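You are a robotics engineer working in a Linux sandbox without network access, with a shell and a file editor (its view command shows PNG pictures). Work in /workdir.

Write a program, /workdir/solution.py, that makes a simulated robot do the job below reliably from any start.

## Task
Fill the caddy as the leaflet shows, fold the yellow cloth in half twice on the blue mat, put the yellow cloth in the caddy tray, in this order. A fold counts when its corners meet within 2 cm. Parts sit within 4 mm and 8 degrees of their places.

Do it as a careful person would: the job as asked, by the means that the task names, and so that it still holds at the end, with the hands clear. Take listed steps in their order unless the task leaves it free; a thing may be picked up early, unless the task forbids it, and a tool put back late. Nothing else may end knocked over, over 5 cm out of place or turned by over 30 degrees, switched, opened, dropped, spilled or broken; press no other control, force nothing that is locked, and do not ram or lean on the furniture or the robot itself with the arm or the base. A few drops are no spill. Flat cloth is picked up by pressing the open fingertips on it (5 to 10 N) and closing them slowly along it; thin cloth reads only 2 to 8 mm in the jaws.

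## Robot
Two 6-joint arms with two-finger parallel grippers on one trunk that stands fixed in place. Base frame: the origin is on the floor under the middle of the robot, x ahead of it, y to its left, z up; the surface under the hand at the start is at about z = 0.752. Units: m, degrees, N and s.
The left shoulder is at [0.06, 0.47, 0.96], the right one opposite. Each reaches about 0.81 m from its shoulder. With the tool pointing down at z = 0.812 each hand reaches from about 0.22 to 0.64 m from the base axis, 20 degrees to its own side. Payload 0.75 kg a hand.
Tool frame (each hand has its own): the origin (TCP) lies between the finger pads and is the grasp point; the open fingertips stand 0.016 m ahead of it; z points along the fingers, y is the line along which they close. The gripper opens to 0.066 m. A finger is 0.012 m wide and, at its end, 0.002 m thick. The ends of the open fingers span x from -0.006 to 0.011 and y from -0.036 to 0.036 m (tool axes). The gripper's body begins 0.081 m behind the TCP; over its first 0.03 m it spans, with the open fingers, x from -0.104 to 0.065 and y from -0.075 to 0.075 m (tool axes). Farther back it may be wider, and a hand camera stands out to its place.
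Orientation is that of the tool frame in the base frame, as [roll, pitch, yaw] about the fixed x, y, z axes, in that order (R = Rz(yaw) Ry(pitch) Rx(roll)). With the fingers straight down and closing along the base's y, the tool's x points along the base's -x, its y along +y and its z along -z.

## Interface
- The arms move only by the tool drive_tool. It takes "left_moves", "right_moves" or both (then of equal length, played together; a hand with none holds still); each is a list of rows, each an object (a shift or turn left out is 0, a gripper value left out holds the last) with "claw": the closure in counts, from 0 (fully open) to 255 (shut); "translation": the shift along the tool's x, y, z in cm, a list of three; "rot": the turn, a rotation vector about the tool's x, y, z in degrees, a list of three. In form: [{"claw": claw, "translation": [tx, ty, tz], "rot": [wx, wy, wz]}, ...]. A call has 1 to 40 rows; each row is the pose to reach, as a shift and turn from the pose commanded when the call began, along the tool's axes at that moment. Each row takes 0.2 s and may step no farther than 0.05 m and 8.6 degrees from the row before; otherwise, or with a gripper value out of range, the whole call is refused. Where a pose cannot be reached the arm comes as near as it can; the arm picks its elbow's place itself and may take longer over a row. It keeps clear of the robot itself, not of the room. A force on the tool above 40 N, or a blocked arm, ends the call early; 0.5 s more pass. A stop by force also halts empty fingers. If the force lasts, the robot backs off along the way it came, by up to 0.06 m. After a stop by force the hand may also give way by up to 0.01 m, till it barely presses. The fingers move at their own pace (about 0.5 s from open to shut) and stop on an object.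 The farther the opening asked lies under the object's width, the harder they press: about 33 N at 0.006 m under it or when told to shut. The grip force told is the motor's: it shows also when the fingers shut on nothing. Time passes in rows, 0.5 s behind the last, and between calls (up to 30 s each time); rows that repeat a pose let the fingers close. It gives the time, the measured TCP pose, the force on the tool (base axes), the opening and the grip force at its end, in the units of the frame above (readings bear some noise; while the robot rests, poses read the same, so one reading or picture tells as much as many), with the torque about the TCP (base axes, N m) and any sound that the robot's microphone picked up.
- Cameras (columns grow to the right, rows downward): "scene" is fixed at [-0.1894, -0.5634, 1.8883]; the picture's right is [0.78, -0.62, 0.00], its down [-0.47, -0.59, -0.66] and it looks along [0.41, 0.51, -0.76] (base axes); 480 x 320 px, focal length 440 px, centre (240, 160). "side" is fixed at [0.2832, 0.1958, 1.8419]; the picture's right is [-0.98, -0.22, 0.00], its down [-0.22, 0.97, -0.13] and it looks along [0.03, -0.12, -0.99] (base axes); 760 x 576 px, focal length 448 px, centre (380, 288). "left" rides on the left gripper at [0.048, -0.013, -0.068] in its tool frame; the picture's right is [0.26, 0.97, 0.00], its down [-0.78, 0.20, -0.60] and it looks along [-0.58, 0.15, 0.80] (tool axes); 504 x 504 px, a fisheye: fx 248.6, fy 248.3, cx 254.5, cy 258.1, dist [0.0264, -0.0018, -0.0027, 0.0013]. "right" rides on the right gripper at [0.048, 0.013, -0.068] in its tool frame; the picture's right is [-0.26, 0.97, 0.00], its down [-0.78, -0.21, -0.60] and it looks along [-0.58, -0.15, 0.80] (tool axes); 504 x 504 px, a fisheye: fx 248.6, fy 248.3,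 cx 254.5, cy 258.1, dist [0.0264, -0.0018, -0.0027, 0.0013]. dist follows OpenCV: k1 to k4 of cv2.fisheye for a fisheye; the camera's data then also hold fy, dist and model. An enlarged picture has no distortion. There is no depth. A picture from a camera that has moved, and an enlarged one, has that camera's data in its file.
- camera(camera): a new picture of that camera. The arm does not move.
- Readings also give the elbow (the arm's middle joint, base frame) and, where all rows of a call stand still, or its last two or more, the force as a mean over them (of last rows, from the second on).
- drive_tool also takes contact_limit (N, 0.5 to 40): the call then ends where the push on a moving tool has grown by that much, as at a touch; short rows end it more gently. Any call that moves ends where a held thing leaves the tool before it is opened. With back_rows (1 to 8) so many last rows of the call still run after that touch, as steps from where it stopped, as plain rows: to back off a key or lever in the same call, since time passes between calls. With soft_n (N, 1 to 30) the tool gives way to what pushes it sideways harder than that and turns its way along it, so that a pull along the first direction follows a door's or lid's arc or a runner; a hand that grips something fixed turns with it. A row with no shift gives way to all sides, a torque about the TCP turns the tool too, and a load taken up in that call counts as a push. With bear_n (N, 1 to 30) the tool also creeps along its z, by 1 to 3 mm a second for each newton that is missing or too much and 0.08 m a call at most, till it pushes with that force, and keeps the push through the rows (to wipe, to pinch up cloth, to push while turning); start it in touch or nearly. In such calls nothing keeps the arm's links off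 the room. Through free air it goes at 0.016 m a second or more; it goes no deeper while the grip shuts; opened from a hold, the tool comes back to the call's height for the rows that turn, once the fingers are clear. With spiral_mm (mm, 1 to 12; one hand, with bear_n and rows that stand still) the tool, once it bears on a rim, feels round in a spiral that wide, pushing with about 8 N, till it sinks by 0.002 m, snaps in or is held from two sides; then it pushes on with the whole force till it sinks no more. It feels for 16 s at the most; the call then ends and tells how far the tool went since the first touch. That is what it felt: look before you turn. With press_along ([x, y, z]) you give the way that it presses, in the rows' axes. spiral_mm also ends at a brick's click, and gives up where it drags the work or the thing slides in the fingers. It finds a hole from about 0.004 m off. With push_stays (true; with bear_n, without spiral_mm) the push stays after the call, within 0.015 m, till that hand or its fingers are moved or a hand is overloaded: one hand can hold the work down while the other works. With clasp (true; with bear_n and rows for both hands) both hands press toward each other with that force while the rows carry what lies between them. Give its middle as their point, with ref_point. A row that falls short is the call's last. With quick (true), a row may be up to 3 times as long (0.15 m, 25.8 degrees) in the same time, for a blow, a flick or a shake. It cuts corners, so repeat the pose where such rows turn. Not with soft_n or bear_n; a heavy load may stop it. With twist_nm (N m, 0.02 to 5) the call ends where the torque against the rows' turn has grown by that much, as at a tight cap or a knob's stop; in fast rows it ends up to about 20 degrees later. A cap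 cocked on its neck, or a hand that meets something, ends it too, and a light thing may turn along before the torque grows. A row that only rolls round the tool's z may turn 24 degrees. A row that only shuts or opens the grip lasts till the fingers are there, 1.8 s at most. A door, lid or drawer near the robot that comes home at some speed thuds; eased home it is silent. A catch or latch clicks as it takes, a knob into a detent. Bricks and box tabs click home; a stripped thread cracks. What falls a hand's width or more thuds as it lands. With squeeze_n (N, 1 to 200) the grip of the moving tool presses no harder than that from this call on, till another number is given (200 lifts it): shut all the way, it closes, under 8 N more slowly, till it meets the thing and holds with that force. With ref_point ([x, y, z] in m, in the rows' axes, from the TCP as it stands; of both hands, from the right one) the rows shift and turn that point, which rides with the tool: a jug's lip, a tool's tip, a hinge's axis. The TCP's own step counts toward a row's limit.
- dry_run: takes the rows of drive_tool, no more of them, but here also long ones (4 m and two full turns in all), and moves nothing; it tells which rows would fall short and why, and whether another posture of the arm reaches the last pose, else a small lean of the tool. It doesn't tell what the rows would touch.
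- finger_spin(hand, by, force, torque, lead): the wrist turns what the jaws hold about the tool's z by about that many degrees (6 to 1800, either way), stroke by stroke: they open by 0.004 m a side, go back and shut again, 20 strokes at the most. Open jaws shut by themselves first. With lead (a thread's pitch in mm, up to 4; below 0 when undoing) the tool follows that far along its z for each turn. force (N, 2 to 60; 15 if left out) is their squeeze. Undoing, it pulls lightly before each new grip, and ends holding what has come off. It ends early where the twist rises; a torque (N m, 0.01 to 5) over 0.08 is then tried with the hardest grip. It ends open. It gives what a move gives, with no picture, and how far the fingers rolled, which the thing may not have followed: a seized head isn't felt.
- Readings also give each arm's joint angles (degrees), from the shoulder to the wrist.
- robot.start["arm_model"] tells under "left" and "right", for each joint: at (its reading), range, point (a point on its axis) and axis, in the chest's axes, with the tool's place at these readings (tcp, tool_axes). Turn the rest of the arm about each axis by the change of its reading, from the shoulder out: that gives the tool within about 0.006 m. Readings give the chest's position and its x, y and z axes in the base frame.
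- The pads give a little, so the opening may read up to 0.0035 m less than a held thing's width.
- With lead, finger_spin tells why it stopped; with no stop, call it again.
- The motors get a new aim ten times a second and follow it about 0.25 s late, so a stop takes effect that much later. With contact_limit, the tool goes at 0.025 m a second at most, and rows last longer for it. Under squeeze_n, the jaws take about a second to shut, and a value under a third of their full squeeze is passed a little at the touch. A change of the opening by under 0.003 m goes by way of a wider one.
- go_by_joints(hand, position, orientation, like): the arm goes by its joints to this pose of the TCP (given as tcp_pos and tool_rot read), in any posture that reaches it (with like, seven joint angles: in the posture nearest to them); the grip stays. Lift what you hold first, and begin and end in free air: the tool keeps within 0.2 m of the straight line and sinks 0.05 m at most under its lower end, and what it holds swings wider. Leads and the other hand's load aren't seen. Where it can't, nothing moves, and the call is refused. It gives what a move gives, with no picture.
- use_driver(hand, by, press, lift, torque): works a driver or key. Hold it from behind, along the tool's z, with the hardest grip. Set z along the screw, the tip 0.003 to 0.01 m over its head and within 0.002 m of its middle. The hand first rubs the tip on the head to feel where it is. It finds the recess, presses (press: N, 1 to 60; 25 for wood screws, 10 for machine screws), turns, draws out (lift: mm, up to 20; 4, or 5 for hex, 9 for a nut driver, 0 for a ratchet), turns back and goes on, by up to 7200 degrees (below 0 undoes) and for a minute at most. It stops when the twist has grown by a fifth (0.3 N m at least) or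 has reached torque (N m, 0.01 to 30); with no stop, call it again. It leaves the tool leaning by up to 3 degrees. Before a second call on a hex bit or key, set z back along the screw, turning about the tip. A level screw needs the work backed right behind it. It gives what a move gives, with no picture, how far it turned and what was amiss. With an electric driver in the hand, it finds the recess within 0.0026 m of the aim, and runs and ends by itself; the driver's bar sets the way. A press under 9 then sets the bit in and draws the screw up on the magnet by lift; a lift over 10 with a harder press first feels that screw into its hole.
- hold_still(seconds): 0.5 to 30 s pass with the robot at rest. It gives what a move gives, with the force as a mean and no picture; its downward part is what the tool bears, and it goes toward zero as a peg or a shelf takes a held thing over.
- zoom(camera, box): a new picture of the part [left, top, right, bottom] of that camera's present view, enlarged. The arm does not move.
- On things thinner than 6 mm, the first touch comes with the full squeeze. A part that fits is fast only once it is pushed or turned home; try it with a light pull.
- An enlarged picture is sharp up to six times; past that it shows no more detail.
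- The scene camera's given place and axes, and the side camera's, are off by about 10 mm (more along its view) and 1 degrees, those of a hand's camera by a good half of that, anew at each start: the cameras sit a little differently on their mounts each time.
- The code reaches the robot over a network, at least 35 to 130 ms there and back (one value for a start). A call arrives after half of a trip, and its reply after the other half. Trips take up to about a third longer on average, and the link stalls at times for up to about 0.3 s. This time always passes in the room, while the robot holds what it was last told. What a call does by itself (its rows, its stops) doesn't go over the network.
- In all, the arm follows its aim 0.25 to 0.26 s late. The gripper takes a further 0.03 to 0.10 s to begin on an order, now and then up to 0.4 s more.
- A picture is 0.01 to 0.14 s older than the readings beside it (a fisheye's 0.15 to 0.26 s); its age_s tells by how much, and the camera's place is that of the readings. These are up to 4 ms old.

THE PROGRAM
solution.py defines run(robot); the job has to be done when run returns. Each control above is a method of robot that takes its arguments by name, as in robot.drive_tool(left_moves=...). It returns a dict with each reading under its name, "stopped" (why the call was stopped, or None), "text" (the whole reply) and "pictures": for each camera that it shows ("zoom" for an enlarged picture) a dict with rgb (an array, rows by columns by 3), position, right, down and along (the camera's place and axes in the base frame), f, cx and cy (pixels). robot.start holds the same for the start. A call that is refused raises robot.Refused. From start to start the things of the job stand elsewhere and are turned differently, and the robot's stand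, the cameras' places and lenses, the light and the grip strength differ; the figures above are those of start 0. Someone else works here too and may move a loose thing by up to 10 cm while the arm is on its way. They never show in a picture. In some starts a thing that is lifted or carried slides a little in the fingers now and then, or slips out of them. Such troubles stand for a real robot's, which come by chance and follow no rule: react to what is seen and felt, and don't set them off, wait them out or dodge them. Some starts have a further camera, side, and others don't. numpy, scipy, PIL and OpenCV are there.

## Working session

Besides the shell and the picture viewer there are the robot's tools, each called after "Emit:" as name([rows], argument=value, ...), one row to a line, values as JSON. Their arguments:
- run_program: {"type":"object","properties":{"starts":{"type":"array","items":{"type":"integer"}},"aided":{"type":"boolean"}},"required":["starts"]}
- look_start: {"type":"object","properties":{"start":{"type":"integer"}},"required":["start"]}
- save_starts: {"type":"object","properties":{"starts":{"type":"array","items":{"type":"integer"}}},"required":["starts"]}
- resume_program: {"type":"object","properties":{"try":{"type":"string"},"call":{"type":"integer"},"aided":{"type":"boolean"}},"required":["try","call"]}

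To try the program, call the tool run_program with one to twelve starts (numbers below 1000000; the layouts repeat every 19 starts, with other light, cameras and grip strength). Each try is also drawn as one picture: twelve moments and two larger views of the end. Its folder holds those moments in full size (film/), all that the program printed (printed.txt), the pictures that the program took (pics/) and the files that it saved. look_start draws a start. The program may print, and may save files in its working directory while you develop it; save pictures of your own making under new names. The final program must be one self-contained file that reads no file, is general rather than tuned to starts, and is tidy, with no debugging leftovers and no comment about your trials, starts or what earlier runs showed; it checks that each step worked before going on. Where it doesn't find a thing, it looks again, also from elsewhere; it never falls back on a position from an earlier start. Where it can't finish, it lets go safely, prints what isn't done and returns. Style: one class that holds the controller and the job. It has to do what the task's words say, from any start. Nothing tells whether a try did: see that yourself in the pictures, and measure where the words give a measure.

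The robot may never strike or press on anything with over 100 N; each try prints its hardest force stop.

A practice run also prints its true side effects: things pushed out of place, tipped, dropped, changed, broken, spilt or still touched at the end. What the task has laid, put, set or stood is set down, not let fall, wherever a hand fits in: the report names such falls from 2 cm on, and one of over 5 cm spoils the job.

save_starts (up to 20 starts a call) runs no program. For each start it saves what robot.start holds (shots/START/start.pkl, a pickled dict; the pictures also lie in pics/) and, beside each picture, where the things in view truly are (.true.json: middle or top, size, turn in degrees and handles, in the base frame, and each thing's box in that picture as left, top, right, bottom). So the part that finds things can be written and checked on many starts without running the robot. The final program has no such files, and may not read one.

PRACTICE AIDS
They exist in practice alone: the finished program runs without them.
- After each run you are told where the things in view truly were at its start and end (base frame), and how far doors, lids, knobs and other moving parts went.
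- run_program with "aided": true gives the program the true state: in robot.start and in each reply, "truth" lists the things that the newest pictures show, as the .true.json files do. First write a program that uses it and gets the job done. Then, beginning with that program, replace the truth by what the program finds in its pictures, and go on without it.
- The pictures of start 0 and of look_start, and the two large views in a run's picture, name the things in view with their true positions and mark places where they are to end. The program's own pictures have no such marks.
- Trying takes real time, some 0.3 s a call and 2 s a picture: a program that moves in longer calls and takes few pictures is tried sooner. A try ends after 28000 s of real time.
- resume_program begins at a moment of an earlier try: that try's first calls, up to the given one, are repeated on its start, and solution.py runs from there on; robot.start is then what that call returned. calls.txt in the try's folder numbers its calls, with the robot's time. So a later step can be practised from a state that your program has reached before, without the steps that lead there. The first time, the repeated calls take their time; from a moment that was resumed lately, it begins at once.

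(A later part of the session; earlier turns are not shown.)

```bash
cd /workdir && cat src/e_setup.py src/f_cloth.py src/h_spread.py
```

```text
    # Getting ready

    def locate_mat(self, picture):
        """Put the origin at the middle of the mat, roughly, as a picture shows it."""
        mask = mat_mask(picture["image"])
        if mask.sum() < 600:
            return False
        xy = on_plane(picture, outline(mask)[0], MAT_TOP)
        middle, size, angle = cv2.minAreaRect(xy.astype(np.float32))
        if min(size) < 1.4 * MAT_HALF or max(size) > 2.7 * MAT_HALF:
            return False
        turn = rot(-UP * np.radians(wrap(angle, 90)))
        self.to_mat = (turn @ self.to_mat[0], turn @ (self.to_mat[1] - at(middle, 0)))
        return True

    def park_pose(self, hand):
        return at(self.shoulder(hand)[:2] + [0.3, -0.08 * SIDE[hand]], 1.03), frame(-15 * SIDE[hand])

    def park(self, *hands):
        """Take hands up and back to their own sides."""
        lifted = {hand: self.within_reach(hand, raised(self.pose(hand), max(0.93 - self.pose(hand)[0][2], 0))) for hand in hands}
        with suppress(RuntimeError):
            if self.follow({hand: [lifted[hand], self.park_pose(hand)] for hand in hands}):
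                return
        for hand in hands:
            with suppress(RuntimeError):
                self.move(hand, *lifted[hand])
            start, goal = self.arm[hand].q, self.posture(hand, *self.park_pose(hand))
            self.play({hand: list(np.linspace(start, goal, int(np.abs(goal - start).sum() / 0.07) + 2))})

    def get_ready(self):
        """Find the mat and calibrate both hands over it."""
        self.park(*HANDS)
        fixed = [name for name in ("side", "scene") if name in self.robot.start["pictures"]]
        if not any(self.locate_mat(self.snap(name)) for name in fixed):
            for hand in HANDS:
                self.move(hand, at(self.shoulder(hand)[:2] + [0.33, -0.33 * SIDE[hand]], 1.06), frame(), rest=2)
                found = self.locate_mat(self.snap(hand))
                self.park(hand)
                if found:
                    break
            else:
                raise RuntimeError("the blue mat was not found")
        for hand in ("right", "left"):
            side = SIDE[hand]
            for x, y, z, yaw in ((-0.09, -0.04, 0.93, 0), (-0.06, 0, 0.91, -20), (-0.1, 0.03, 0.92, -40)):
                spot = np.array([x, y if hand == "right" else y + 0.06, z])
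                self.move(hand, spot, frame(side * yaw, self.lean(hand, spot), self.outward(hand, spot)), rest=2)
                if self.learn_eye(hand):
                    break
            else:
                raise RuntimeError(f"the {hand} fingertips were not found in the hand's camera")
            image = self.look(hand)["image"]
            self.arm[hand].gain = MAT_COLOUR / np.median(image[mat_mask(image)], 0)
            if hand == "right":
                self.park(hand)


    # Handling cloth

    def tip(self, hand):
        position, axes = self.pose(hand)
        return position + TIP_AHEAD * axes[:, 2]

    def yaw(self, hand):
        return wrap(heading(self.pose(hand)[1][:, 1]) - 90)

    def leaned(self, hand, point, axes):
        """The tool pose with the fingertips at a point, leaning from some axes no more than the reach needs."""
        for tilt in np.radians(range(85)):
            tilted = rot(tilt * at(along(self.outward(hand, point) - 90), 0)) @ axes
            if np.linalg.norm(point - (WRIST_BEHIND + TIP_AHEAD) * tilted[:, 2] - self.shoulder(hand)) < WRIST_REACH + 0.008:
                return point - TIP_AHEAD * tilted[:, 2], tilted
        raise RuntimeError(f"the {hand} hand cannot reach {np.round(point, 3)}")

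    def tip_pose(self, hand, point, yaw):
        return self.leaned(hand, point, frame(yaw))

    def within_reach(self, hand, pose):
        """A pose, drawn level towards the shoulder as far as the arm's length demands."""
        wrist = pose[0] - WRIST_BEHIND * pose[1][:, 2] - self.shoulder(hand)
        excess = np.linalg.norm(wrist[:2]) - np.sqrt(0.592 ** 2 - wrist[2] ** 2)
        return pose[0] - at(unit(wrist[:2]) * max(excess, 0), 0), pose[1]

    def follow_apart(self, paths, **options):
        """Follow way points unless they would bring the hands together."""
        poses = self.spaced(paths, 0.02)
        count = len(next(iter(poses.values())))
        least = min(hands_apart(*map(self.pose, HANDS)) - 0.002, 0.003)
        if any(hands_apart(*both) < least for both in zip(*[poses.get(hand, [self.pose(hand)] * count) for hand in HANDS])):
            raise RuntimeError("the hands would meet")
        return self.follow(paths, **options)

    def travel(self, hand, pose, clear=0.895, **options):
        """Go to a pose by way of a height that is clear of what stands on the table."""
        position, axes = self.pose(hand)
        way = [self.within_reach(hand, (at(p, clear), r)) for p, r in ((position, axes), pose) if p[2] < clear - 0.005]
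        if np.linalg.norm((position - pose[0])[:2]) < 0.04:
            way = []
        if not self.follow_apart({hand: way + [pose]}, **options):
            raise RuntimeError(f"the {hand} hand was held up")

    def look_at(self, hand, xy, height, yaw=None):
        """A picture of a spot on the table from an open hand, its camera at some height."""
        yaw = self.outward(hand, xy) if yaw is None else yaw
        for tilt in range(0, 60, 2):
            axes = frame(yaw, tilt, self.outward(hand, xy))
            sight = axes @ SIGHT
            position = at(xy, MAT_TOP) - sight * height / -sight[2] - axes @ self.arm[hand].eye
            if np.linalg.norm(position - WRIST_BEHIND * axes[:, 2] - self.shoulder(hand)) < WRIST_REACH:
                break
        self.travel(hand, (position, axes), rest=2, gap=FULL_GAP)
        return self.look(hand)

    def holds(self, hand):
        return GRIP_GAP + 0.0006 < self.gap(hand) < 0.012

    def scoop_poses(self, hand, pin, inward, yaw, gaps, rolls):
        """Tool poses at several openings with one fingertip over a point and the other rolled down to the ground before it."""
        points, yaw = self.obstacles(None), yaw + wrap(heading(inward) + 90 - yaw, 180)
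        toward = yaw + 180 * (abs(wrap(yaw - self.outward(hand, pin))) > 90)
        for tilt in range(25):
            poses = []
            for gap, roll in zip(gaps, rolls):
                axes = rot(roll * at(along(heading(inward) - 90), 0)) @ frame(yaw, tilt, toward)
                poses.append((pin + gap / 2 * at(-inward * np.cos(roll), np.sin(roll)) - TIP_AHEAD * axes[:, 2], axes))
            if all(np.linalg.norm(pose[0] - WRIST_BEHIND * pose[1][:, 2] - self.shoulder(hand)) < WRIST_REACH + 0.007 + 0.0004 * tilt
                   and hand_distance(points, pose, gap) > 0.001 for pose, gap in zip(poses, gaps)):
                return poses
        return None

    def fingertips(self, hand, inward):
        """The places of the outer and the inner fingertip."""
        half = self.pose(hand)[1][:, 1] * (self.gap(hand) / 2 + 0.001)
        return self.tip(hand) + np.outer([-1, 1], half * np.sign(half[:2] @ inward))

    def scoop(self, hand, rim, inward, yaw, inside=0.024, stack=None):
        """Pin the cloth, or a stack of its layers of some height, with one fingertip and slide the other against its rim.

        Tells if it is held.
        """
        gaps = np.maximum((inside + 0.01) * np.r_[np.linspace(1, 0, 9), 0, 0], GRIP_GAP)
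        rolls = np.arctan2(stack or LAYER, np.maximum(gaps, 0.026 if stack else 0.038))
        for slant in (0, 15, -15, 30, -30, 40, -40):
            way = along(heading(inward) + slant)
            pin = at(rim + (inward + way) / 2 * inside, ground(rim, self.caddy))
            poses = self.scoop_poses(hand, pin, way, yaw, gaps, rolls)
            if poses:
                break
        else:
            return False
        above = raised(poses[0], 0.025)
        self.travel(hand, above, gap=gaps[0], rest=1)
        self.settle({hand: above}, 0.002)
        # On several layers the hand leads inward, so that the soft arm does not let the pin drag the top one.
        force, lead, stages = (6, 1.1 * stack, 6) if stack else (7, 0, 1)
        self.drive({hand: self.joint_path(hand, [raised(poses[0], lift) for lift in (0.018, 0.011, 0.007, 0.004, 0.001, 0.001)])},
                   pushes=[0, 0, 0, 0, force / 2, force])
        self.slips = []
        for rows in np.array_split(np.arange(len(gaps)), stages):
            self.drive({hand: self.joint_path(hand, [(poses[k][0] + at(lead * way, 0.001), poses[k][1]) for k in rows])},
                       gaps[rows], force + 0.3 * (rows % 2))
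            self.slip = (pin - self.fingertips(hand, way)[1])[:2] @ way
            lead = np.clip(lead + 0.6 * self.slip + self.bias, 0, 0.02)
            self.slips.append(self.slip)
        self.follow({hand: [raised(self.pose(hand), 0.015)]}, pace=0.008, gap=GRIP_GAP, rest=1)
        return self.holds(hand)

    def carry(self, ways, **options):
        """Take the fingertips that hold the cloth through way points, each a position and a yaw."""
        self.carry_poses({hand: [self.tip_pose(hand, np.asarray(point, float), yaw) for point, yaw in way]
                          for hand, way in ways.items()}, **options)

    def carry_poses(self, paths, **options):
        if not self.follow_apart(paths, **options) or not all(self.holds(hand) for hand in paths):
            raise RuntimeError("the cloth slipped or caught")

    def release(self, sweeps, gap=0.028, rise=0.002):
        """Open some hands, sweep each level by some way, which wipes the cloth's tab flat, and lift them."""
        self.jaws(sweeps, gap, 2)
        self.follow({hand: [self.leaned(hand, self.tip(hand) + at(share * sweep * np.ones(2), height), self.pose(hand)[1])
                            for share, height in ((0.3, rise), (1, rise), (1, 0.06))] for hand, sweep in sweeps.items()}, pace=0.015)

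    def stroke(self, hand, corner, inward, shift, layers):
        """Press a corner of the folded cloth flat with the fingertips and slide its top layer over the others."""
        yaw, top = self.outward(hand, corner), ground(corner, self.caddy) + 0.001 * layers
        yaw += wrap(heading(inward) + 90 - yaw, 180)
        # Pushed inward from its very corner, the layer would buckle.
        spot = corner + inward * (0.012 if shift @ inward < 0.003 else 0.04)
        points = self.obstacles(None)
        for axes in (frame(yaw, tilt, 0) for tilt in range(0, 40, 4)):
            if hand_distance(points, (at(spot, top) - TIP_AHEAD * axes[:, 2], axes), 0.01) > 0.012:
                break
        way = [self.leaned(hand, at(spot + inside * inward, top + height), axes) for inside, height in (
            (0.018, 0.032), (0.018, 0.02), (0.013, 0.013), (0.007, 0.008), (0.002, 0.004), (0, 0), (0, 0), (0, 0))]
        self.travel(hand, way[0], gap=0.01, rest=1)
        self.drive({hand: self.joint_path(hand, way[1:])}, pushes=[0, 0, 0, 0, 2, 4, 4])
        goal = aim = self.tip(hand)[:2] + shift
        for _ in range(3):
            if (goal - self.tip(hand)[:2]) @ unit(shift) < 0.002:
                break
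            way = [self.leaned(hand, at(xy, top), axes) for xy in np.linspace(self.tip(hand)[:2], aim, 5)[1:]]
            self.drive({hand: self.joint_path(hand, way)}, pushes=[4] * 4)
            aim = aim + goal - self.tip(hand)[:2]
        self.follow({hand: [raised(self.pose(hand), 0.04)]}, pace=0.015)

    def put_cloth_down(self):
        """Let go of the cloth, laying it on the mat if it is in the air, and take the hands back."""
        for hand in sorted(HANDS, key=self.holds):
            point = self.tip(hand)
            if self.holds(hand) and not self.holds(HANDS[hand == "left"]) and (point[2] > 0.8 or point[1] < -MAT_HALF):
                high, self.cloth_at = max(point[2], 0.95), np.array([-0.06, 0.03 * SIDE[hand]])
                with suppress(RuntimeError):
                    self.follow({hand: [self.tip_pose(hand, spot, self.yaw(hand)) for spot in (
                        at(point, high), at(self.cloth_at - [0.04, 0], high), at(self.cloth_at, 0.785))]})
            with suppress(RuntimeError):
                if self.gap(hand) < 0.012:
                    self.release({hand: 0})
            self.park(hand)

    # Spreading the cloth

    def find_cloth(self, height=0.38):
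        """A picture of the whole cloth from above, and its outline."""
        for spot in (self.cloth_at, (-0.02, 0.12), (0.02, 0.3), (-0.03, -0.25), (-0.1, 0.05)):
            self.cloth_at = np.array(spot)
            for _ in range(3):
                hand = HANDS[int(self.cloth_at[1] < -0.04)]
                self.make_room(hand)
                picture = self.look_at(hand, self.cloth_at, height, 0)
                rim = cloth_outline(picture)
                if not len(rim):
                    break
                self.cloth_at, before = (rim.min(0) + rim.max(0)) / 2, self.cloth_at
                if np.linalg.norm(self.cloth_at - before) < 0.07:
                    return picture, rim
        raise RuntimeError("the yellow cloth was not found")

    def take_tip(self, hand, xy, away, yaw=None, beside=0.0):
        """Look closely at a tip of the cloth that points some way and scoop it up, or the edge beside it; gives the tip, or None."""
        yaw = self.outward(hand, xy) if yaw is None else yaw
        for inside in (0.024, 0.028, 0.032):
            picture = self.look_at(hand, xy, 0.17, yaw)
            if np.linalg.norm(cloth_outline(picture) - xy, axis=1).min(initial=1) > 0.04:
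                xy = tip_near(picture, xy, away, 0.15).xy
                picture = self.look_at(hand, xy, 0.17, yaw)
            tip = tip_near(picture, xy, away, 0.045)
            xy = tip.xy
            if beside:
                tip = tip_near(picture, xy - beside * away, along(heading(away) - 80), 0.8 * beside)
            if self.scoop(hand, tip.xy, tip.inward, yaw, inside):
                tip.tab = inside - 0.012
                return tip
        return None

    def draw_out(self, xy, away, goal):
        """Draw a tip of the cloth low over the table to a goal with the left hand, which pulls the edges behind it straight."""
        self.make_room("left")
        if not self.take_tip("left", xy, away, -60):
            raise RuntimeError("a tip of the cloth could not be taken")
        start, end = self.tip("left"), at(goal, MAT_TOP + 0.01)
        inward = 55 if goal[1] < 0.05 else -30
        self.carry({"left": [(start + share * (end - start) + height * UP, inward - 90) for share, height in (
            (0.15, 0.045), (0.8, 0.045), (1, 0))]}, pace=0.025, rest=1)
        self.release({"left": -0.015 * along(inward)})
        self.cloth_at = goal + 0.2 * along(inward)

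    def near_right(self):
        """A place on the mat where both hands can take a corner."""
        return self.shoulder("right")[:2] + [0.275, 0.49]

    def take_any_tip(self, picture, rim, attempt):
        """Take the cloth into the left hand by a tip that is sharp and near, another one at each attempt."""
        tips = []
        for away in along(np.arange(0, 360, 30)).T:
            tip = tip_near(picture, rim[np.argmax(rim @ away)], away, 0.01)
            reach = self.reach("left", tip.xy)
            if reach < 0.63 and tip.xy[0] > -0.2 and all(np.linalg.norm(tip.xy - other[1]) > 0.03 for other in tips):
                tips.append((tip.angle / 180 + 15 * max(reach - 0.55, 0), tip.xy, -tip.inward))
        tips.sort(key=lambda tip: tip[0])
        return any(self.take_tip("left", *tips[(attempt + k) % len(tips)][1:]) for k in range(min(len(tips), 2)))

    def fetch(self, picture, rim, attempt):
        """Pinch the cloth where it lies with the nearer hand and lay it on the near side of the mat."""
        spots = rim.mean(0) + disc(0.12, 0.015)
        spots = spots[on_cloth(picture, spots[:, None] + disc(0.025, 0.0125)).all(1)]
        hand = HANDS[int(rim[:, 1].mean() < 0)]
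        self.make_room(hand)
        for xy in sorted(spots, key=lambda spot: self.reach(hand, spot))[attempt % 3::3][:6]:
            yaw = self.outward(hand, xy)
            if self.scoop(hand, xy - 0.015 * along(yaw + 90), along(yaw + 90), yaw, 0.035):
                self.carry({hand: [(at(xy, 1.12), yaw), ((-0.08, -0.08, 1.12), yaw), ((-0.08, 0, 0.9), yaw),
                                   ((-0.08, 0.08, 0.79), yaw)]})
                self.cloth_at, self.poor_rounds = np.array([-0.08, 0.02]), 2
                return self.release({hand: 0})

    def fold_line(self):
        """The y at which to lay the cloth out, so that the left hand can reach across it."""
        x, y, _ = self.shoulder("left")
        return np.clip(y - np.sqrt(0.583 ** 2 - (x + 0.14) ** 2) + 0.148, 0.015, 0.07)

    def span(self):
        return np.linalg.norm(self.tip("left") - self.tip("right"))

    @staticmethod
    def pair(y, span, *stations):
        """Way points for both hands side by side; a station is their x, their z and how far they are turned inward."""
        return {hand: [((x, y + SIDE[hand] * span / 2, z), -SIDE[hand] * turn) for x, z, turn in stations] for hand in HANDS}

    def look_from_right(self):
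        """A picture from the right hand, low beside the mat, of what the left one holds."""
        self.move("right", np.array([-0.17, -0.36, 0.92]), frame(70, 20), rest=2, gap=FULL_GAP)
        return self.snap("right")

    def hanging_length(self):
        """How far the cloth hangs down from the left hand."""
        picture, top = self.look_from_right(), self.tip("left")
        parts = blobs(cloth_mask(picture["image"]), 200)
        if not parts:
            raise RuntimeError("the cloth does not hang from the left hand")
        way = rays(picture, outline(parts[0])[0])
        reach = way[:, :2] @ (top - picture["eye"])[:2] / (way[:, :2] ** 2).sum(1)
        return np.clip(top[2] - (picture["eye"][2] + reach * way[:, 2]).min(), 0.15, 0.4)

    def stretch(self, y, most):
        """Lift the cloth with both hands and part them to a span, or until it is taut; gives their span."""
        lifted = {hand: [(self.tip(hand) + 0.08 * UP, -SIDE[hand] * 90 if self.span() > 0.25 else self.yaw(hand))] for hand in HANDS}
        for span in np.maximum(most - np.array([0.045, 0.02, 0]), LEAST_SPAN):
            ways = self.pair(y, span, (-0.12, 1.07, 90))
            self.carry({hand: lifted.pop(hand, []) + way for hand, way in ways.items()}, rest=1)
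            if span - self.span() > 0.012:
                return max(self.span() - 0.005, LEAST_SPAN)
        return span

    def trail(self, y, span, drop, end):
        """Draw the cloth that hangs from both hands onto the mat, away from the robot."""
        x, z = -0.2, MAT_TOP + drop
        self.cloth_at = np.array([-0.05, y])
        self.carry(self.pair(y, span, (x, 1.07, 90), (x, z + 0.008, 90)), rest=2)
        self.carry(self.pair(y, span, (x + 0.07, z - 0.03, 90), (x + 0.16, z - 0.1, 90), (end, 0.84, 90)), pace=0.025, rest=1)

    def lay_down(self, y, span):
        """Lower the held edge behind the part that lies on the mat, and let go of it."""
        self.carry(self.pair(y, span, (0.02, 0.775, 90)))
        self.release(dict.fromkeys(HANDS, 0))

    def spread(self, picture, rim, attempt):
        """Take the cloth hand over hand by its lowest corners; gives the places of two neighbouring ones, or None."""
        self.make_room("left")
        if not self.take_any_tip(picture, rim, attempt):
            return self.fetch(picture, rim, attempt)
        start, way = self.shoulder("right")[:2] + [0.29, 0.37], along(72)
        self.carry({"left": [(self.tip("left") + 0.25 * UP, -30), (at(start, 1.2), -30)]}, rest=1)
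        drop = self.hanging_length()
        self.cloth_at = start + 0.2 * way
        self.carry({"left": [(at(start + ahead * way, MAT_TOP + height), -30) for ahead, height in (
            (0, drop + 0.012), (0.09, drop - 0.03), (0.19, drop - 0.1), (drop + 0.04, 0.03))]}, pace=0.025)
        if drop < 0.28:
            return self.release({"left": 0})
        # Held by two opposite corners, the cloth would hang with the other two on top of each other.
        by_corner = drop > 0.37
        xy = tip_near(self.look_at("right", start + 0.07 * way, 0.27), start, -way, 0.25).xy
        if not self.take_tip("right", xy, -way, beside=0.055 * by_corner):
            raise RuntimeError("the cloth's lowest corner could not be taken")
        span = drop - 0.025 - 0.035 * by_corner
        y = max(self.fold_line(), span / 2 - 0.115)
        span = self.stretch(y, span)
        self.trail(y, span, 0.24, 0.06)
        self.lay_down(y, span)
        rim = self.find_cloth()[1]
        goal = self.near_right() if by_corner else np.array([-0.15, 0.13])
        self.draw_out(rim[np.argmin(rim[:, 0])], along(180), goal)
        rim = self.find_cloth()[1]
        return [rim[np.argmax(rim @ along(way))] for way in ((105, -135) if by_corner else (150, -100))]
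```

```bash
cd /workdir && cat src/c_shapes.py; cat dev/mock.py
```

```text
# Colours once the mat has been given its known one: ranges of hue, saturation and brightness.
MAT_COLOUR = np.array([55, 80, 105], np.float32)
BLUE, WHITE, RED, DARK, GREEN, ORANGE, PURPLE, VAGUE = range(1, 9)
COLOURS = {DARK: (-180, 180, 0, 0.36, 0, 72), WHITE: (-180, 180, 0, 0.155, 112, 999),
           BLUE: (-163, -135, 0.56, 1, 50, 999), RED: (-18, 12, 0.42, 1, 40, 999), GREEN: (115, 170, 0.33, 1, 35, 999),
           ORANGE: (12, 33, 0.56, 1, 70, 999), PURPLE: (-115, -55, 0.2, 1, 40, 999)}


def colour_labels(image):
    hue, saturation, brightness = np.moveaxis(cv2.cvtColor(image, cv2.COLOR_RGB2HSV), -1, 0)
    labels = np.zeros(hue.shape, np.uint8)
    for colour, limits in COLOURS.items():
        labels[np.all([(value >= limits[2 * k]) & (value <= limits[2 * k + 1])
                       for k, value in enumerate((wrap(hue), saturation, brightness))], 0)] = colour
    return labels


def label_at(picture, points):
    pixels = np.rint(project(picture, points)).astype(int)
    rows, columns = picture["labels"].shape
    return picture["labels"][np.clip(pixels[..., 1], 0, rows - 1), np.clip(pixels[..., 0], 0, columns - 1)]


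def solid(sides, profile, shift=(0, 0), stretch=(1, 1)):
    """Points on the edges of a turned or square body; its profile is rows of height, radius (mm) and colour.

    Each row of the result is a point, its piece of edge, the normals of its own and of the next face,
    and the colours of these two.
    """
    angles = (np.arange(sides + 1) + 0.5) * 2 * np.pi / sides
    ring = np.c_[np.cos(angles), np.sin(angles)] / np.cos(np.pi / sides) * stretch
    grid = np.array([np.c_[ring * r + shift, np.full(sides + 1, z)] for z, r, _ in profile]) / 1000
    normals = unit(np.cross(grid[1:, 1:] - grid[:-1, :-1], grid[1:, :-1] - grid[:-1, 1:]))
    rows = []
    for k, j in np.ndindex(normals.shape[:2]):
        corners = [grid[k, j], grid[k, j + 1], grid[k + 1, j + 1], grid[k + 1, j], grid[k, j]]
        others = [(max(k - 1, 0), j), (k, (j + 1) % sides), (min(k + 1, len(normals) - 1), j), (k, j - 1)]
        for a, b, other in zip(corners, corners[1:], others):
            count = int(np.ceil(np.linalg.norm(b - a) / 0.003))
            rows += [np.r_[a + (n + 0.5) / count * (b - a), (b - a) / count, normals[k, j], normals[other],
                           profile[k][2], profile[other[0]][2]] for n in range(count)]
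    return np.array(rows)


def make_item(name, sides, grip, socket, key, profile):
    """An item with the height of its grip, the place of its socket along the bar (mm) and its telling colours."""
    profile = [(0, 0, profile[0][2])] + profile + [(profile[-1][0], 0, profile[-1][2])]
    heights, radii, colours = np.array(profile).T / [[1000], [1000], [1]]
    return SimpleNamespace(
        name=name, square=sides == 4, edges=solid(sides, profile), heights=heights, radii=radii,
        faded=0.009, height=heights[-1], radius=radii.max(), width=2 * radii[1], grip=grip / 1000, socket=np.array([0.1, socket / 1000]),
        keys={c: np.mean(heights[np.nonzero(colours == c)[0][[0, -1]] + [0, colours[-1] != c]]) for c in key})


# The kit in the leaflet's order. The sockets lie in that order along the bar, from its left end.
ITEMS = [
    make_item("mist bottle", 32, 58, 76, (WHITE, BLUE),
              [(0, 16, VAGUE), (14.5, 16, BLUE), (65, 16, VAGUE), (74, 16, VAGUE), (84, 10.5, WHITE), (110.2, 10.5, WHITE), (112, 8.8, WHITE)]),
    make_item("dusting brush", 32, 56, 33, (RED, DARK),
              [(0, 12, RED), (49.5, 12, VAGUE), (61, 11, DARK), (83, 15.5, DARK), (89, 12, DARK), (93, 6.7, DARK)]),
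    make_item("swab box", 4, 62, -8, (GREEN,), [(0, 13, GREEN), (80, 13, GREEN)]),
    make_item("lens pen", 32, 66, -45, (ORANGE,), [(0, 10, DARK), (58, 10, ORANGE), (90, 9.8, ORANGE), (92, 8, ORANGE)]),
    make_item("dropper bottle", 32, 54, -80, (PURPLE, WHITE),
              [(0, 11.5, PURPLE), (56, 11.5, PURPLE), (62.5, 7.9, WHITE), (72.7, 7.9, WHITE), (86, 4, WHITE)]),
]

BAR_TOP, BAR_FRONT, SOCKET_FLOOR = 0.784, 0.072, 0.754
TRAY_MIDDLE, CADDY_HALF = np.array([-0.028, 0]), np.array([0.128, 0.1])
CADDY = SimpleNamespace(heights=[0], radii=[0], faded=0, edges=np.concatenate(
    [solid(4, [(2, 1, WHITE), (34, 1, WHITE), (34, 0, WHITE)], (100, 0), (28, 100)),
     solid(4, [(2, 100, WHITE), (17, 100, WHITE), (17, 95, WHITE)], (-28, 0))]
    + [solid(4 if item.square else 32, [(34, half + 1, WHITE), (34, half, WHITE), (33, half, WHITE)], 1000 * item.socket)
       for item in ITEMS for half in [1000 * item.radii[1] + 1.5]]))


def finger_distance(points, gap):
    """Rough distance from the fingers of points given in the tool's axes."""
    x, y, back = points[..., 0], np.abs(points[..., 1]) - gap / 2, TIP_AHEAD - points[..., 2]
    return np.max([-back, -0.004 - 0.17 * back - x, x - TIP_CORNER - 0.35 * back, -y, y - 0.003 - 0.32 * back], 0)


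def hand_distance(points, pose, gap):
    """Least distance of some points from the fingers and the gripper's body."""
    local = (points - pose[0]) @ pose[1]
    body = np.max([local[:, 2] + 0.081, -0.104 - local[:, 0], local[:, 0] - 0.09, np.abs(local[:, 1]) - 0.075], 0)
    return np.minimum(finger_distance(local, gap), body).min(initial=1)


def hands_apart(first, second):
    """The room between two hands at given poses, each taken as a cluster of balls."""
    balls = np.array([[0, 0, -40], [0, -45, -110], [0, 45, -110], [-75, 0, -120], [-35, 0, -120], [40, 0, -90],
                      [0, 0, -150], [0, 0, -200]]) / 1000
    one, other = (position + balls @ axes.T for position, axes in (first, second))
    return np.linalg.norm(one[:, None] - other, axis=-1).min() - 0.066


def clear_of_fingers(picture, points):
    """Which points the fingers do not hide from their hand's camera."""
    position, axes = picture["tool"]
    reach = np.minimum(np.arange(0.02, 0.13, 0.003), np.linalg.norm(points - picture["eye"], axis=1)[:, None] - 0.004)
    passed = (picture["eye"] + reach[..., None] * unit(points - picture["eye"])[:, None] - position) @ axes
    return finger_distance(passed, picture["gap"]).min(1) > 0.0005


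def in_view(picture, points):
    """Which points a hand camera's picture covers and the fingers leave free."""
    pixels, size = project(picture, points), np.array(picture["rgb"].shape[1::-1])
    return (((pixels > 4) & (pixels < size - 5)).all(1) & (unit(points - picture["eye"]) @ picture["axes"][:, 2] > 0.5)
            & clear_of_fingers(picture, points))


def covers(picture, shape, pose, points):
    """Which points a turned shape hides."""
    passed = points[:, None] + np.arange(0.002, 0.16, 0.002)[:, None] * unit(picture["eye"] - points)[:, None]
    x, y, z = np.moveaxis((passed - pose[0]) @ pose[1], -1, 0)
    return (np.hypot(x, y) < np.interp(z, shape.heights, shape.radii, 0, 0) - 4e-4).any(1)


def contour(picture, shape, pose, floor=0.0):
    """The visible outlines of a shape's colours: points, outward directions, colours and shares of the whole."""
    origin, axes = pose
    edges = shape.edges
    view = unit((picture["eye"] - origin) @ axes - edges[:, :3])
    keep = ((edges[:, 6:9] * view).sum(1) > 0) & (((edges[:, 9:12] * view).sum(1) <= 0) | (edges[:, 12] != edges[:, 13]))
    edges, view = edges[keep], view[keep]
    points, outward = origin + edges[:, :3] @ axes.T, np.cross(edges[:, 3:6], view) @ axes.T
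    colours = np.where(edges[:, 2] < shape.faded, VAGUE, edges[:, 12])
    keep = ~covers(picture, shape, pose, points) & (points[:, 2] > floor)
    shares = np.linalg.norm(outward, axis=1) * (colours != VAGUE) * keep
    keep &= in_view(picture, points)
    for other, place in picture.get("known", ()):
        keep &= other is shape or ~covers(picture, other, place, points)
    return points[keep], unit(outward[keep]), colours[keep], shares[keep] / (shares.sum() + 1e-9)


def match(picture, shape, pose, shifts=np.zeros((1, 3)), floor=0.0, width=0.0025, least=0.45):
    """The shift at which a shape's colours end best at its outlines, as a score up to 1 and a pose."""
    points, outward, colours, shares = contour(picture, shape, pose, floor)
    inside, outside = (label_at(picture, points + step * outward + shifts[:, None]) == colours for step in (-width, width))
    scores = (inside & ~outside) @ shares / max(shares.sum(), least)
    return scores.max(), (pose[0] + shifts[scores >= 0.97 * scores.max()].mean(0), pose[1])


def edge_offsets(picture, points, outward, reach):
    """How far outside of some outline points the strongest edge lies, its strength, and a pixel's size there."""
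    pixel = np.median(np.linalg.norm(points - picture["eye"], axis=1)) / picture["f"]
    steps = np.linspace(-1, 1, 25) * max(reach, 2 * pixel)
    near, far = (sample(picture["image"], project(picture, points[:, None] + (steps + s)[:, None] * outward[:, None]))
                 for s in (-pixel, pixel))
    slope = np.linalg.norm(np.sqrt(far) - np.sqrt(near), axis=-1)
    peak = (slope / (slope.max(1, keepdims=True) + 1e-6)) ** 8
    return peak @ steps / (peak.sum(1) + 1e-6), np.minimum(slope.max(1), 1), pixel


def refine(picture, shape, pose, shifts, turns, pivot, floor=0.0):
    """Fit a shape to a picture's edges. Shifts and turns about the pivot are its freedoms, as long as their spreads."""
    shifts, turns = np.reshape(shifts, (-1, 3)), np.reshape(turns, (-1, 3))
    origin, axes = pose
    x = np.zeros(len(shifts) + len(turns))
    for reach in (0.003, 0.002, 0.0015, 0.001, 0.001):
        points, outward, colours, _ = contour(picture, shape, pose, floor)
        if len(points) < 10:
            break
        off, strength, pixel = edge_offsets(picture, points, outward, reach)
        right = label_at(picture, points + (off - max(0.001, 2 * pixel))[:, None] * outward) == colours
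        weight = (np.where(right | (colours == VAGUE), 1, 0.3) * strength
                  / (1 + (3 * off / max(reach, 2 * pixel)) ** 2) / (0.0006 + 0.5 * pixel) ** 2)
        jacobian = np.c_[outward @ shifts.T, np.cross(points - pivot, outward) @ turns.T]
        x += np.linalg.solve(jacobian.T * weight @ jacobian + np.eye(len(x)), jacobian.T * weight @ off - x)
        turn = rot(x[len(shifts):] @ turns)
        pose = pivot + turn @ (origin - pivot) + x[:len(shifts)] @ shifts, turn @ axes
    return pose


def sharpness(picture, shape, pose):
    """How well edges in the picture run along a shape's outlines, from 0 to 1."""
    points, outward, _, _ = contour(picture, shape, pose)
    if len(points) < 10:
        return 0.0
    off, strength, _ = edge_offsets(picture, points, outward, 0.0012)
    return np.sum(np.minimum(2 * strength, 1) * np.exp(-(off / 0.0004) ** 2)) / max(len(points), 60)


def fit_held(picture, item, grasp):
    """An item's pose in the fingers, which is taken to be the known one unless another fits clearly better."""
    pivot, tool = picture["tool"]
    foot, axes = compose(picture["tool"], grasp)
    across = np.outer(np.arange(-0.009, 0.0091, 0.0015), tool[:, 0])
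    guesses = [((foot, axes), 0.015, 0.06)]
    for tilt in range(-24, 25, 6):
        turn = rot(tool[:, 1] * np.radians(tilt))
        for slide in np.arange(-0.008 if tilt == 0 else 0, 0.04, 0.004 if tilt == 0 else 0.012):
            shifts = (across[:, None] + np.outer(np.arange(-1, 2) * (0.0013 if tilt == 0 else 0.004), UP)).reshape(-1, 3)
            guess = pivot + turn @ (foot - pivot) - slide * UP, turn @ axes
            score, guess = match(picture, item, guess, shifts, width=0.002)
            if score > 0.25:
                guesses.append((guess, 0.05, -0.06 * (tilt != 0)))
    fits = []
    for guess, play, bonus in guesses:
        pose = refine(picture, item, guess, tool.T * [[0.002], [0.0005], [0.003]],
                      tool.T * [[0.005], [play], [0.01 * item.square]], pivot)
        fits.append((sharpness(picture, item, pose) + 0.3 * match(picture, item, pose, width=0.0015)[0] + bonus, pose))
    score, pose = max(fits, key=lambda one: one[0])
    return score, compose(inverse(picture["tool"]), pose)


def ground(xy, caddy=None):
    """The height of what a thing rests on at a place."""
    if caddy is not None:
        local = (xy[:2] - caddy[0][:2]) @ caddy[1][:2, :2]
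        if (np.abs(local) < CADDY_HALF).all():
            return BAR_TOP if local[0] > BAR_FRONT else SOCKET_FLOOR
    return MAT_TOP if np.abs(xy[:2]).max() < MAT_HALF else TABLE_TOP


def standing(xy, yaw, z):
    return at(xy, z), rot(UP * np.radians(yaw))


def lying(item, xy, yaw, z, height):
    """An item on its side, its x axis upward and its top towards a heading, with some height of it over a place."""
    axes = rot(UP * np.radians(yaw + 180)) @ rot([0, -np.pi / 2, 0])
    return at(xy, z + item.width / 2) - height * axes[:, 2], axes


def is_upright(pose):
    return pose[1][2, 2] > 0.9


def level_shifts(radius, step):
    return np.pad(disc(radius, step), ((0, 0), (0, 1)))


def fit_resting(picture, item, guesses, radius=0.012):
    """The best of some poses of an item on the table, fitted to a picture, with its score."""
    shifts, least = level_shifts(radius, radius / 6), 0.45 if is_upright(guesses[0]) else 0.7
    score, pose = max((match(picture, item, guess, shifts, least=least) for guess in guesses), key=lambda found: found[0])
    if score > 0.25:
        pose = refine(picture, item, pose, 0.005 * np.eye(3)[:2], UP * 0.2 * (item.square or not is_upright(pose)),
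                      pose[0] + pose[1][:, 2] * item.height / 2)
        score = match(picture, item, pose, least=least)[0]
    return score, pose


def find_item(picture, item, caddy):
    """Search a picture for an item, standing or lying; gives its score and pose."""
    upright, fallen = [], []
    for colour, height in item.keys.items():
        for blob in blobs(opened(picture["labels"] == colour, 2), 12)[:8]:
            pixel = np.mean(np.nonzero(blob), 1)[::-1]
            xy = on_plane(picture, pixel, TABLE_TOP + height)
            area = blob.sum() * (np.linalg.norm(at(xy, TABLE_TOP + height) - picture["eye"]) / picture["f"]) ** 2
            if not 4e-5 < area < 0.006 or np.abs(xy).max() > 0.62:
                continue
            for z in (TABLE_TOP, BAR_TOP):
                xy = on_plane(picture, pixel, z + height)
                if z == TABLE_TOP or ground(xy, caddy) == z:
                    upright.append([standing(xy, yaw, max(z, min(ground(xy, caddy), SOCKET_FLOOR)))
                                    for yaw in range(0, 90, 15 if item.square else 90)])
            xy = on_plane(picture, pixel, TABLE_TOP + item.radius)
            fallen.append([lying(item, xy, yaw, min(ground(xy, caddy), SOCKET_FLOOR), height) for yaw in range(0, 360, 12)])
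    found = [fit_resting(picture, item, guesses, 0.018) for guesses in upright]
    if not any(score > 0.8 for score, _ in found):
        found += [fit_resting(picture, item, guesses) for guesses in fallen]
    return max(found, key=lambda one: one[0], default=(0.0, None))


def fit_caddy(picture, guesses, radius, least=0.45):
    shifts = level_shifts(radius, radius / 6)
    pose = max((match(picture, CADDY, guess, shifts, width=0.003) for guess in guesses), key=lambda found: found[0])[1]
    pose = refine(picture, CADDY, pose, 0.005 * np.eye(3)[:2], UP * 0.03, pose[0] + 0.1 * pose[1][:, 0])
    return match(picture, CADDY, pose, least=least)[0], pose


def caddy_moved(picture, caddy):
    """Whether a close picture shows the caddy clearly better at another place than where it was."""
    there, elsewhere = (max(match(picture, CADDY, turned(caddy, yaw), shifts, width=0.003, least=0.08)[0] for yaw in yaws)
                        for shifts, yaws in ((level_shifts(0.006, 0.002), [0]), (level_shifts(0.1, 0.005), range(-12, 13, 4))))
    return elsewhere > there + 0.22


def find_caddy(picture):
    """Search a picture for the caddy; gives its score and pose."""
    guesses = []
    white = cv2.morphologyEx((picture["labels"] == WHITE).astype(np.uint8), cv2.MORPH_CLOSE, np.ones((5, 5)))
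    for blob in blobs(opened(white, 5), 2000):
        middle, size, angle = cv2.minAreaRect(on_plane(picture, outline(blob)[0], TABLE_TOP + 0.02).astype(np.float32))
        if 0.15 < min(size) and max(size) < 0.34:
            guesses += [standing(middle, angle + turn + nudge, TABLE_TOP) for turn in range(0, 360, 90) for nudge in (-3, 0, 3)]
    return fit_caddy(picture, guesses, 0.021) if guesses else (0.0, None)


def turned(pose, degrees):
    return pose[0], rot(UP * np.radians(degrees)) @ pose[1]


def compose(first, second):
    return first[0] + first[1] @ second[0], first[1] @ second[1]


def inverse(pose):
    return -pose[0] @ pose[1], pose[1].T


def raised(pose, height):
    return pose[0] + height * UP, pose[1]
from lib import *
import copy,traceback
L0=pickle.load(open('runs/031_start2/ck_fold1.pkl','rb'))
VIEW=dict(rgb=np.zeros((504,504,3),np.uint8),f=248.6,fy=248.3,cx=254.5,cy=258.1,dist=[0.0264,-0.0018,-0.0027,0.0013],model='fisheye')
PIX=np.stack(np.meshgrid(np.arange(504),np.arange(504)),-1)
def rect(x0,x1,y0,y1,a=0):
    P=np.array([[x0,y1],[x0,y0],[x1,y0],[x1,y1]]);c=P.mean(0);return c+(P-c)@rot(UP*np.radians(a))[:2,:2].T
class Mock(CaddyJob):
    def __init__(s,shift):
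        s.__dict__.update(copy.deepcopy({k:v for k,v in L0.items() if k!='pics'}));s.placed=list(ITEMS);s.to_mat=(s.to_mat[0],s.to_mat[1]-at(shift,0))
        s.now={'stopped':None,'left_finger_gap':0.066,'right_finger_gap':0.066};s.t=0;s.worst={};s.tag=''
        for h in HANDS: s.arm[h].view=VIEW;s.arm[h].q=s.posture(h,*s.park_pose(h))
    def low(s,k,v):
        if v<s.worst.get(k,(9e9,))[0]: s.worst[k]=(round(float(v),3),[f.name for f in traceback.extract_stack()[2:-3]][-4:])
    def drive(s,paths,gaps=None,pushes=None,**o):
        n=len(next(iter(paths.values())));s.t+=0.2*n+0.6;pts=s.obstacles(None)
        for h,P in paths.items():
            for a,b in zip([s.arm[h].q]+P,P):
                A,B=s.true_pose(h,a),s.true_pose(h,b)
                s.low('step',0.05-np.linalg.norm(A[0]-B[0]));s.low('turn',8.6-np.degrees(np.linalg.norm(turn_of(A[1]@B[1].T))));s.low('J6',np.degrees(b[4]));s.low('J7',175-abs(np.degrees(b[5])))
                s.low('room',hand_distance(pts,B[:2],s.gap(h)))
            s.arm[h].q=P[-1]
            if gaps is not None: s.now[h+'_finger_gap']=max(gaps[n-1],0.002)
        s.low('hands',np.linalg.norm((s.pose('left')[0]-0.1*s.pose('left')[1][:,2])-(s.pose('right')[0]-0.1*s.pose('right')[1][:,2])))
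        return True
    def jaws(s,hands,gap,rows=1,**o):
        for h in hands: s.now[h+'_finger_gap']=gap
    def learn_pose(s,p): pass
    def hanging_length(s):
        s.move("right",np.array([-0.17,-0.36,0.92]),frame(70,20),rest=2,gap=FULL_GAP);s.poly=np.array([[-0.07,-0.1],[0,0.2],[-0.14,0.1]]);return s.drop
    def trail(s,y,span,drop,end):
        super().trail(y,span,drop,end);s.poly=np.array([[-0.11,y],[0.05,y-0.17],[0.05,y+0.17]]) if drop<0.25 else rect(end-0.242,end+0.05,y-0.145,y+0.145,s.skew)
    def snap(s,camera,box=None):
        p=dict(VIEW,camera=camera,gap=s.gap(camera));s.place_eye(p,*s.pose(camera));xy=on_plane(p,PIX,0.754)
        M=np.zeros((1400,1400),np.float32);cv2.fillPoly(M,[np.rint(s.poly*1000+700).astype(int)],1)
        m=sample(M,xy*1000+700)[...,None];p['image']=(m*[170,140,30]+(1-m)*MAT_COLOUR).astype(np.float32);return p
if __name__=='__main__':
  for shift,drop,skew in(((0,0),0.36,4),((0,0.05),0.4,-4),((-0.05,-0.05),0.22,5),((-0.05,0.05),0.3,0)):
    j=Mock(np.array(shift));j.drop=drop;j.skew=skew
    try:
        j.poly=np.array([[0,0.376],[0.008,0.272],[0.193,0.209],[0.197,0.414]]);j.spread(*j.find_cloth((0.05,0.3)),0)
        p,rim=j.find_cloth((-0.05,0.03));C=j.near_corners(p,rim);r=j.fold_once(C);j.poly=rect(-0.142,0.003,-0.165,0.125,skew)
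        C=j.folded((-0.07,-0.02),(0.29,0.145));j.fold_again(C);j.poly=rect(-0.142,0.003,-0.165,-0.02,skew)
        C=j.folded((-0.07,-0.09),(0.145,0.145));j.pat('right',C[1]+[0.022,0.022],45);j.pat('right',C[1:3].mean(0)+[0,0.02],90);j.stow(C);j.poly=rect(-0.14,0.005,-0.38,-0.24)
        j.fetch(*j.find_cloth((-0.065,-0.31),0.3),0);j.now['left_finger_gap']=0.002;j.put_cloth_down();print('ok',r,round(j.t))
    except Exception: print(traceback.format_exc()[-900:])
    print(shift,j.worst)
```

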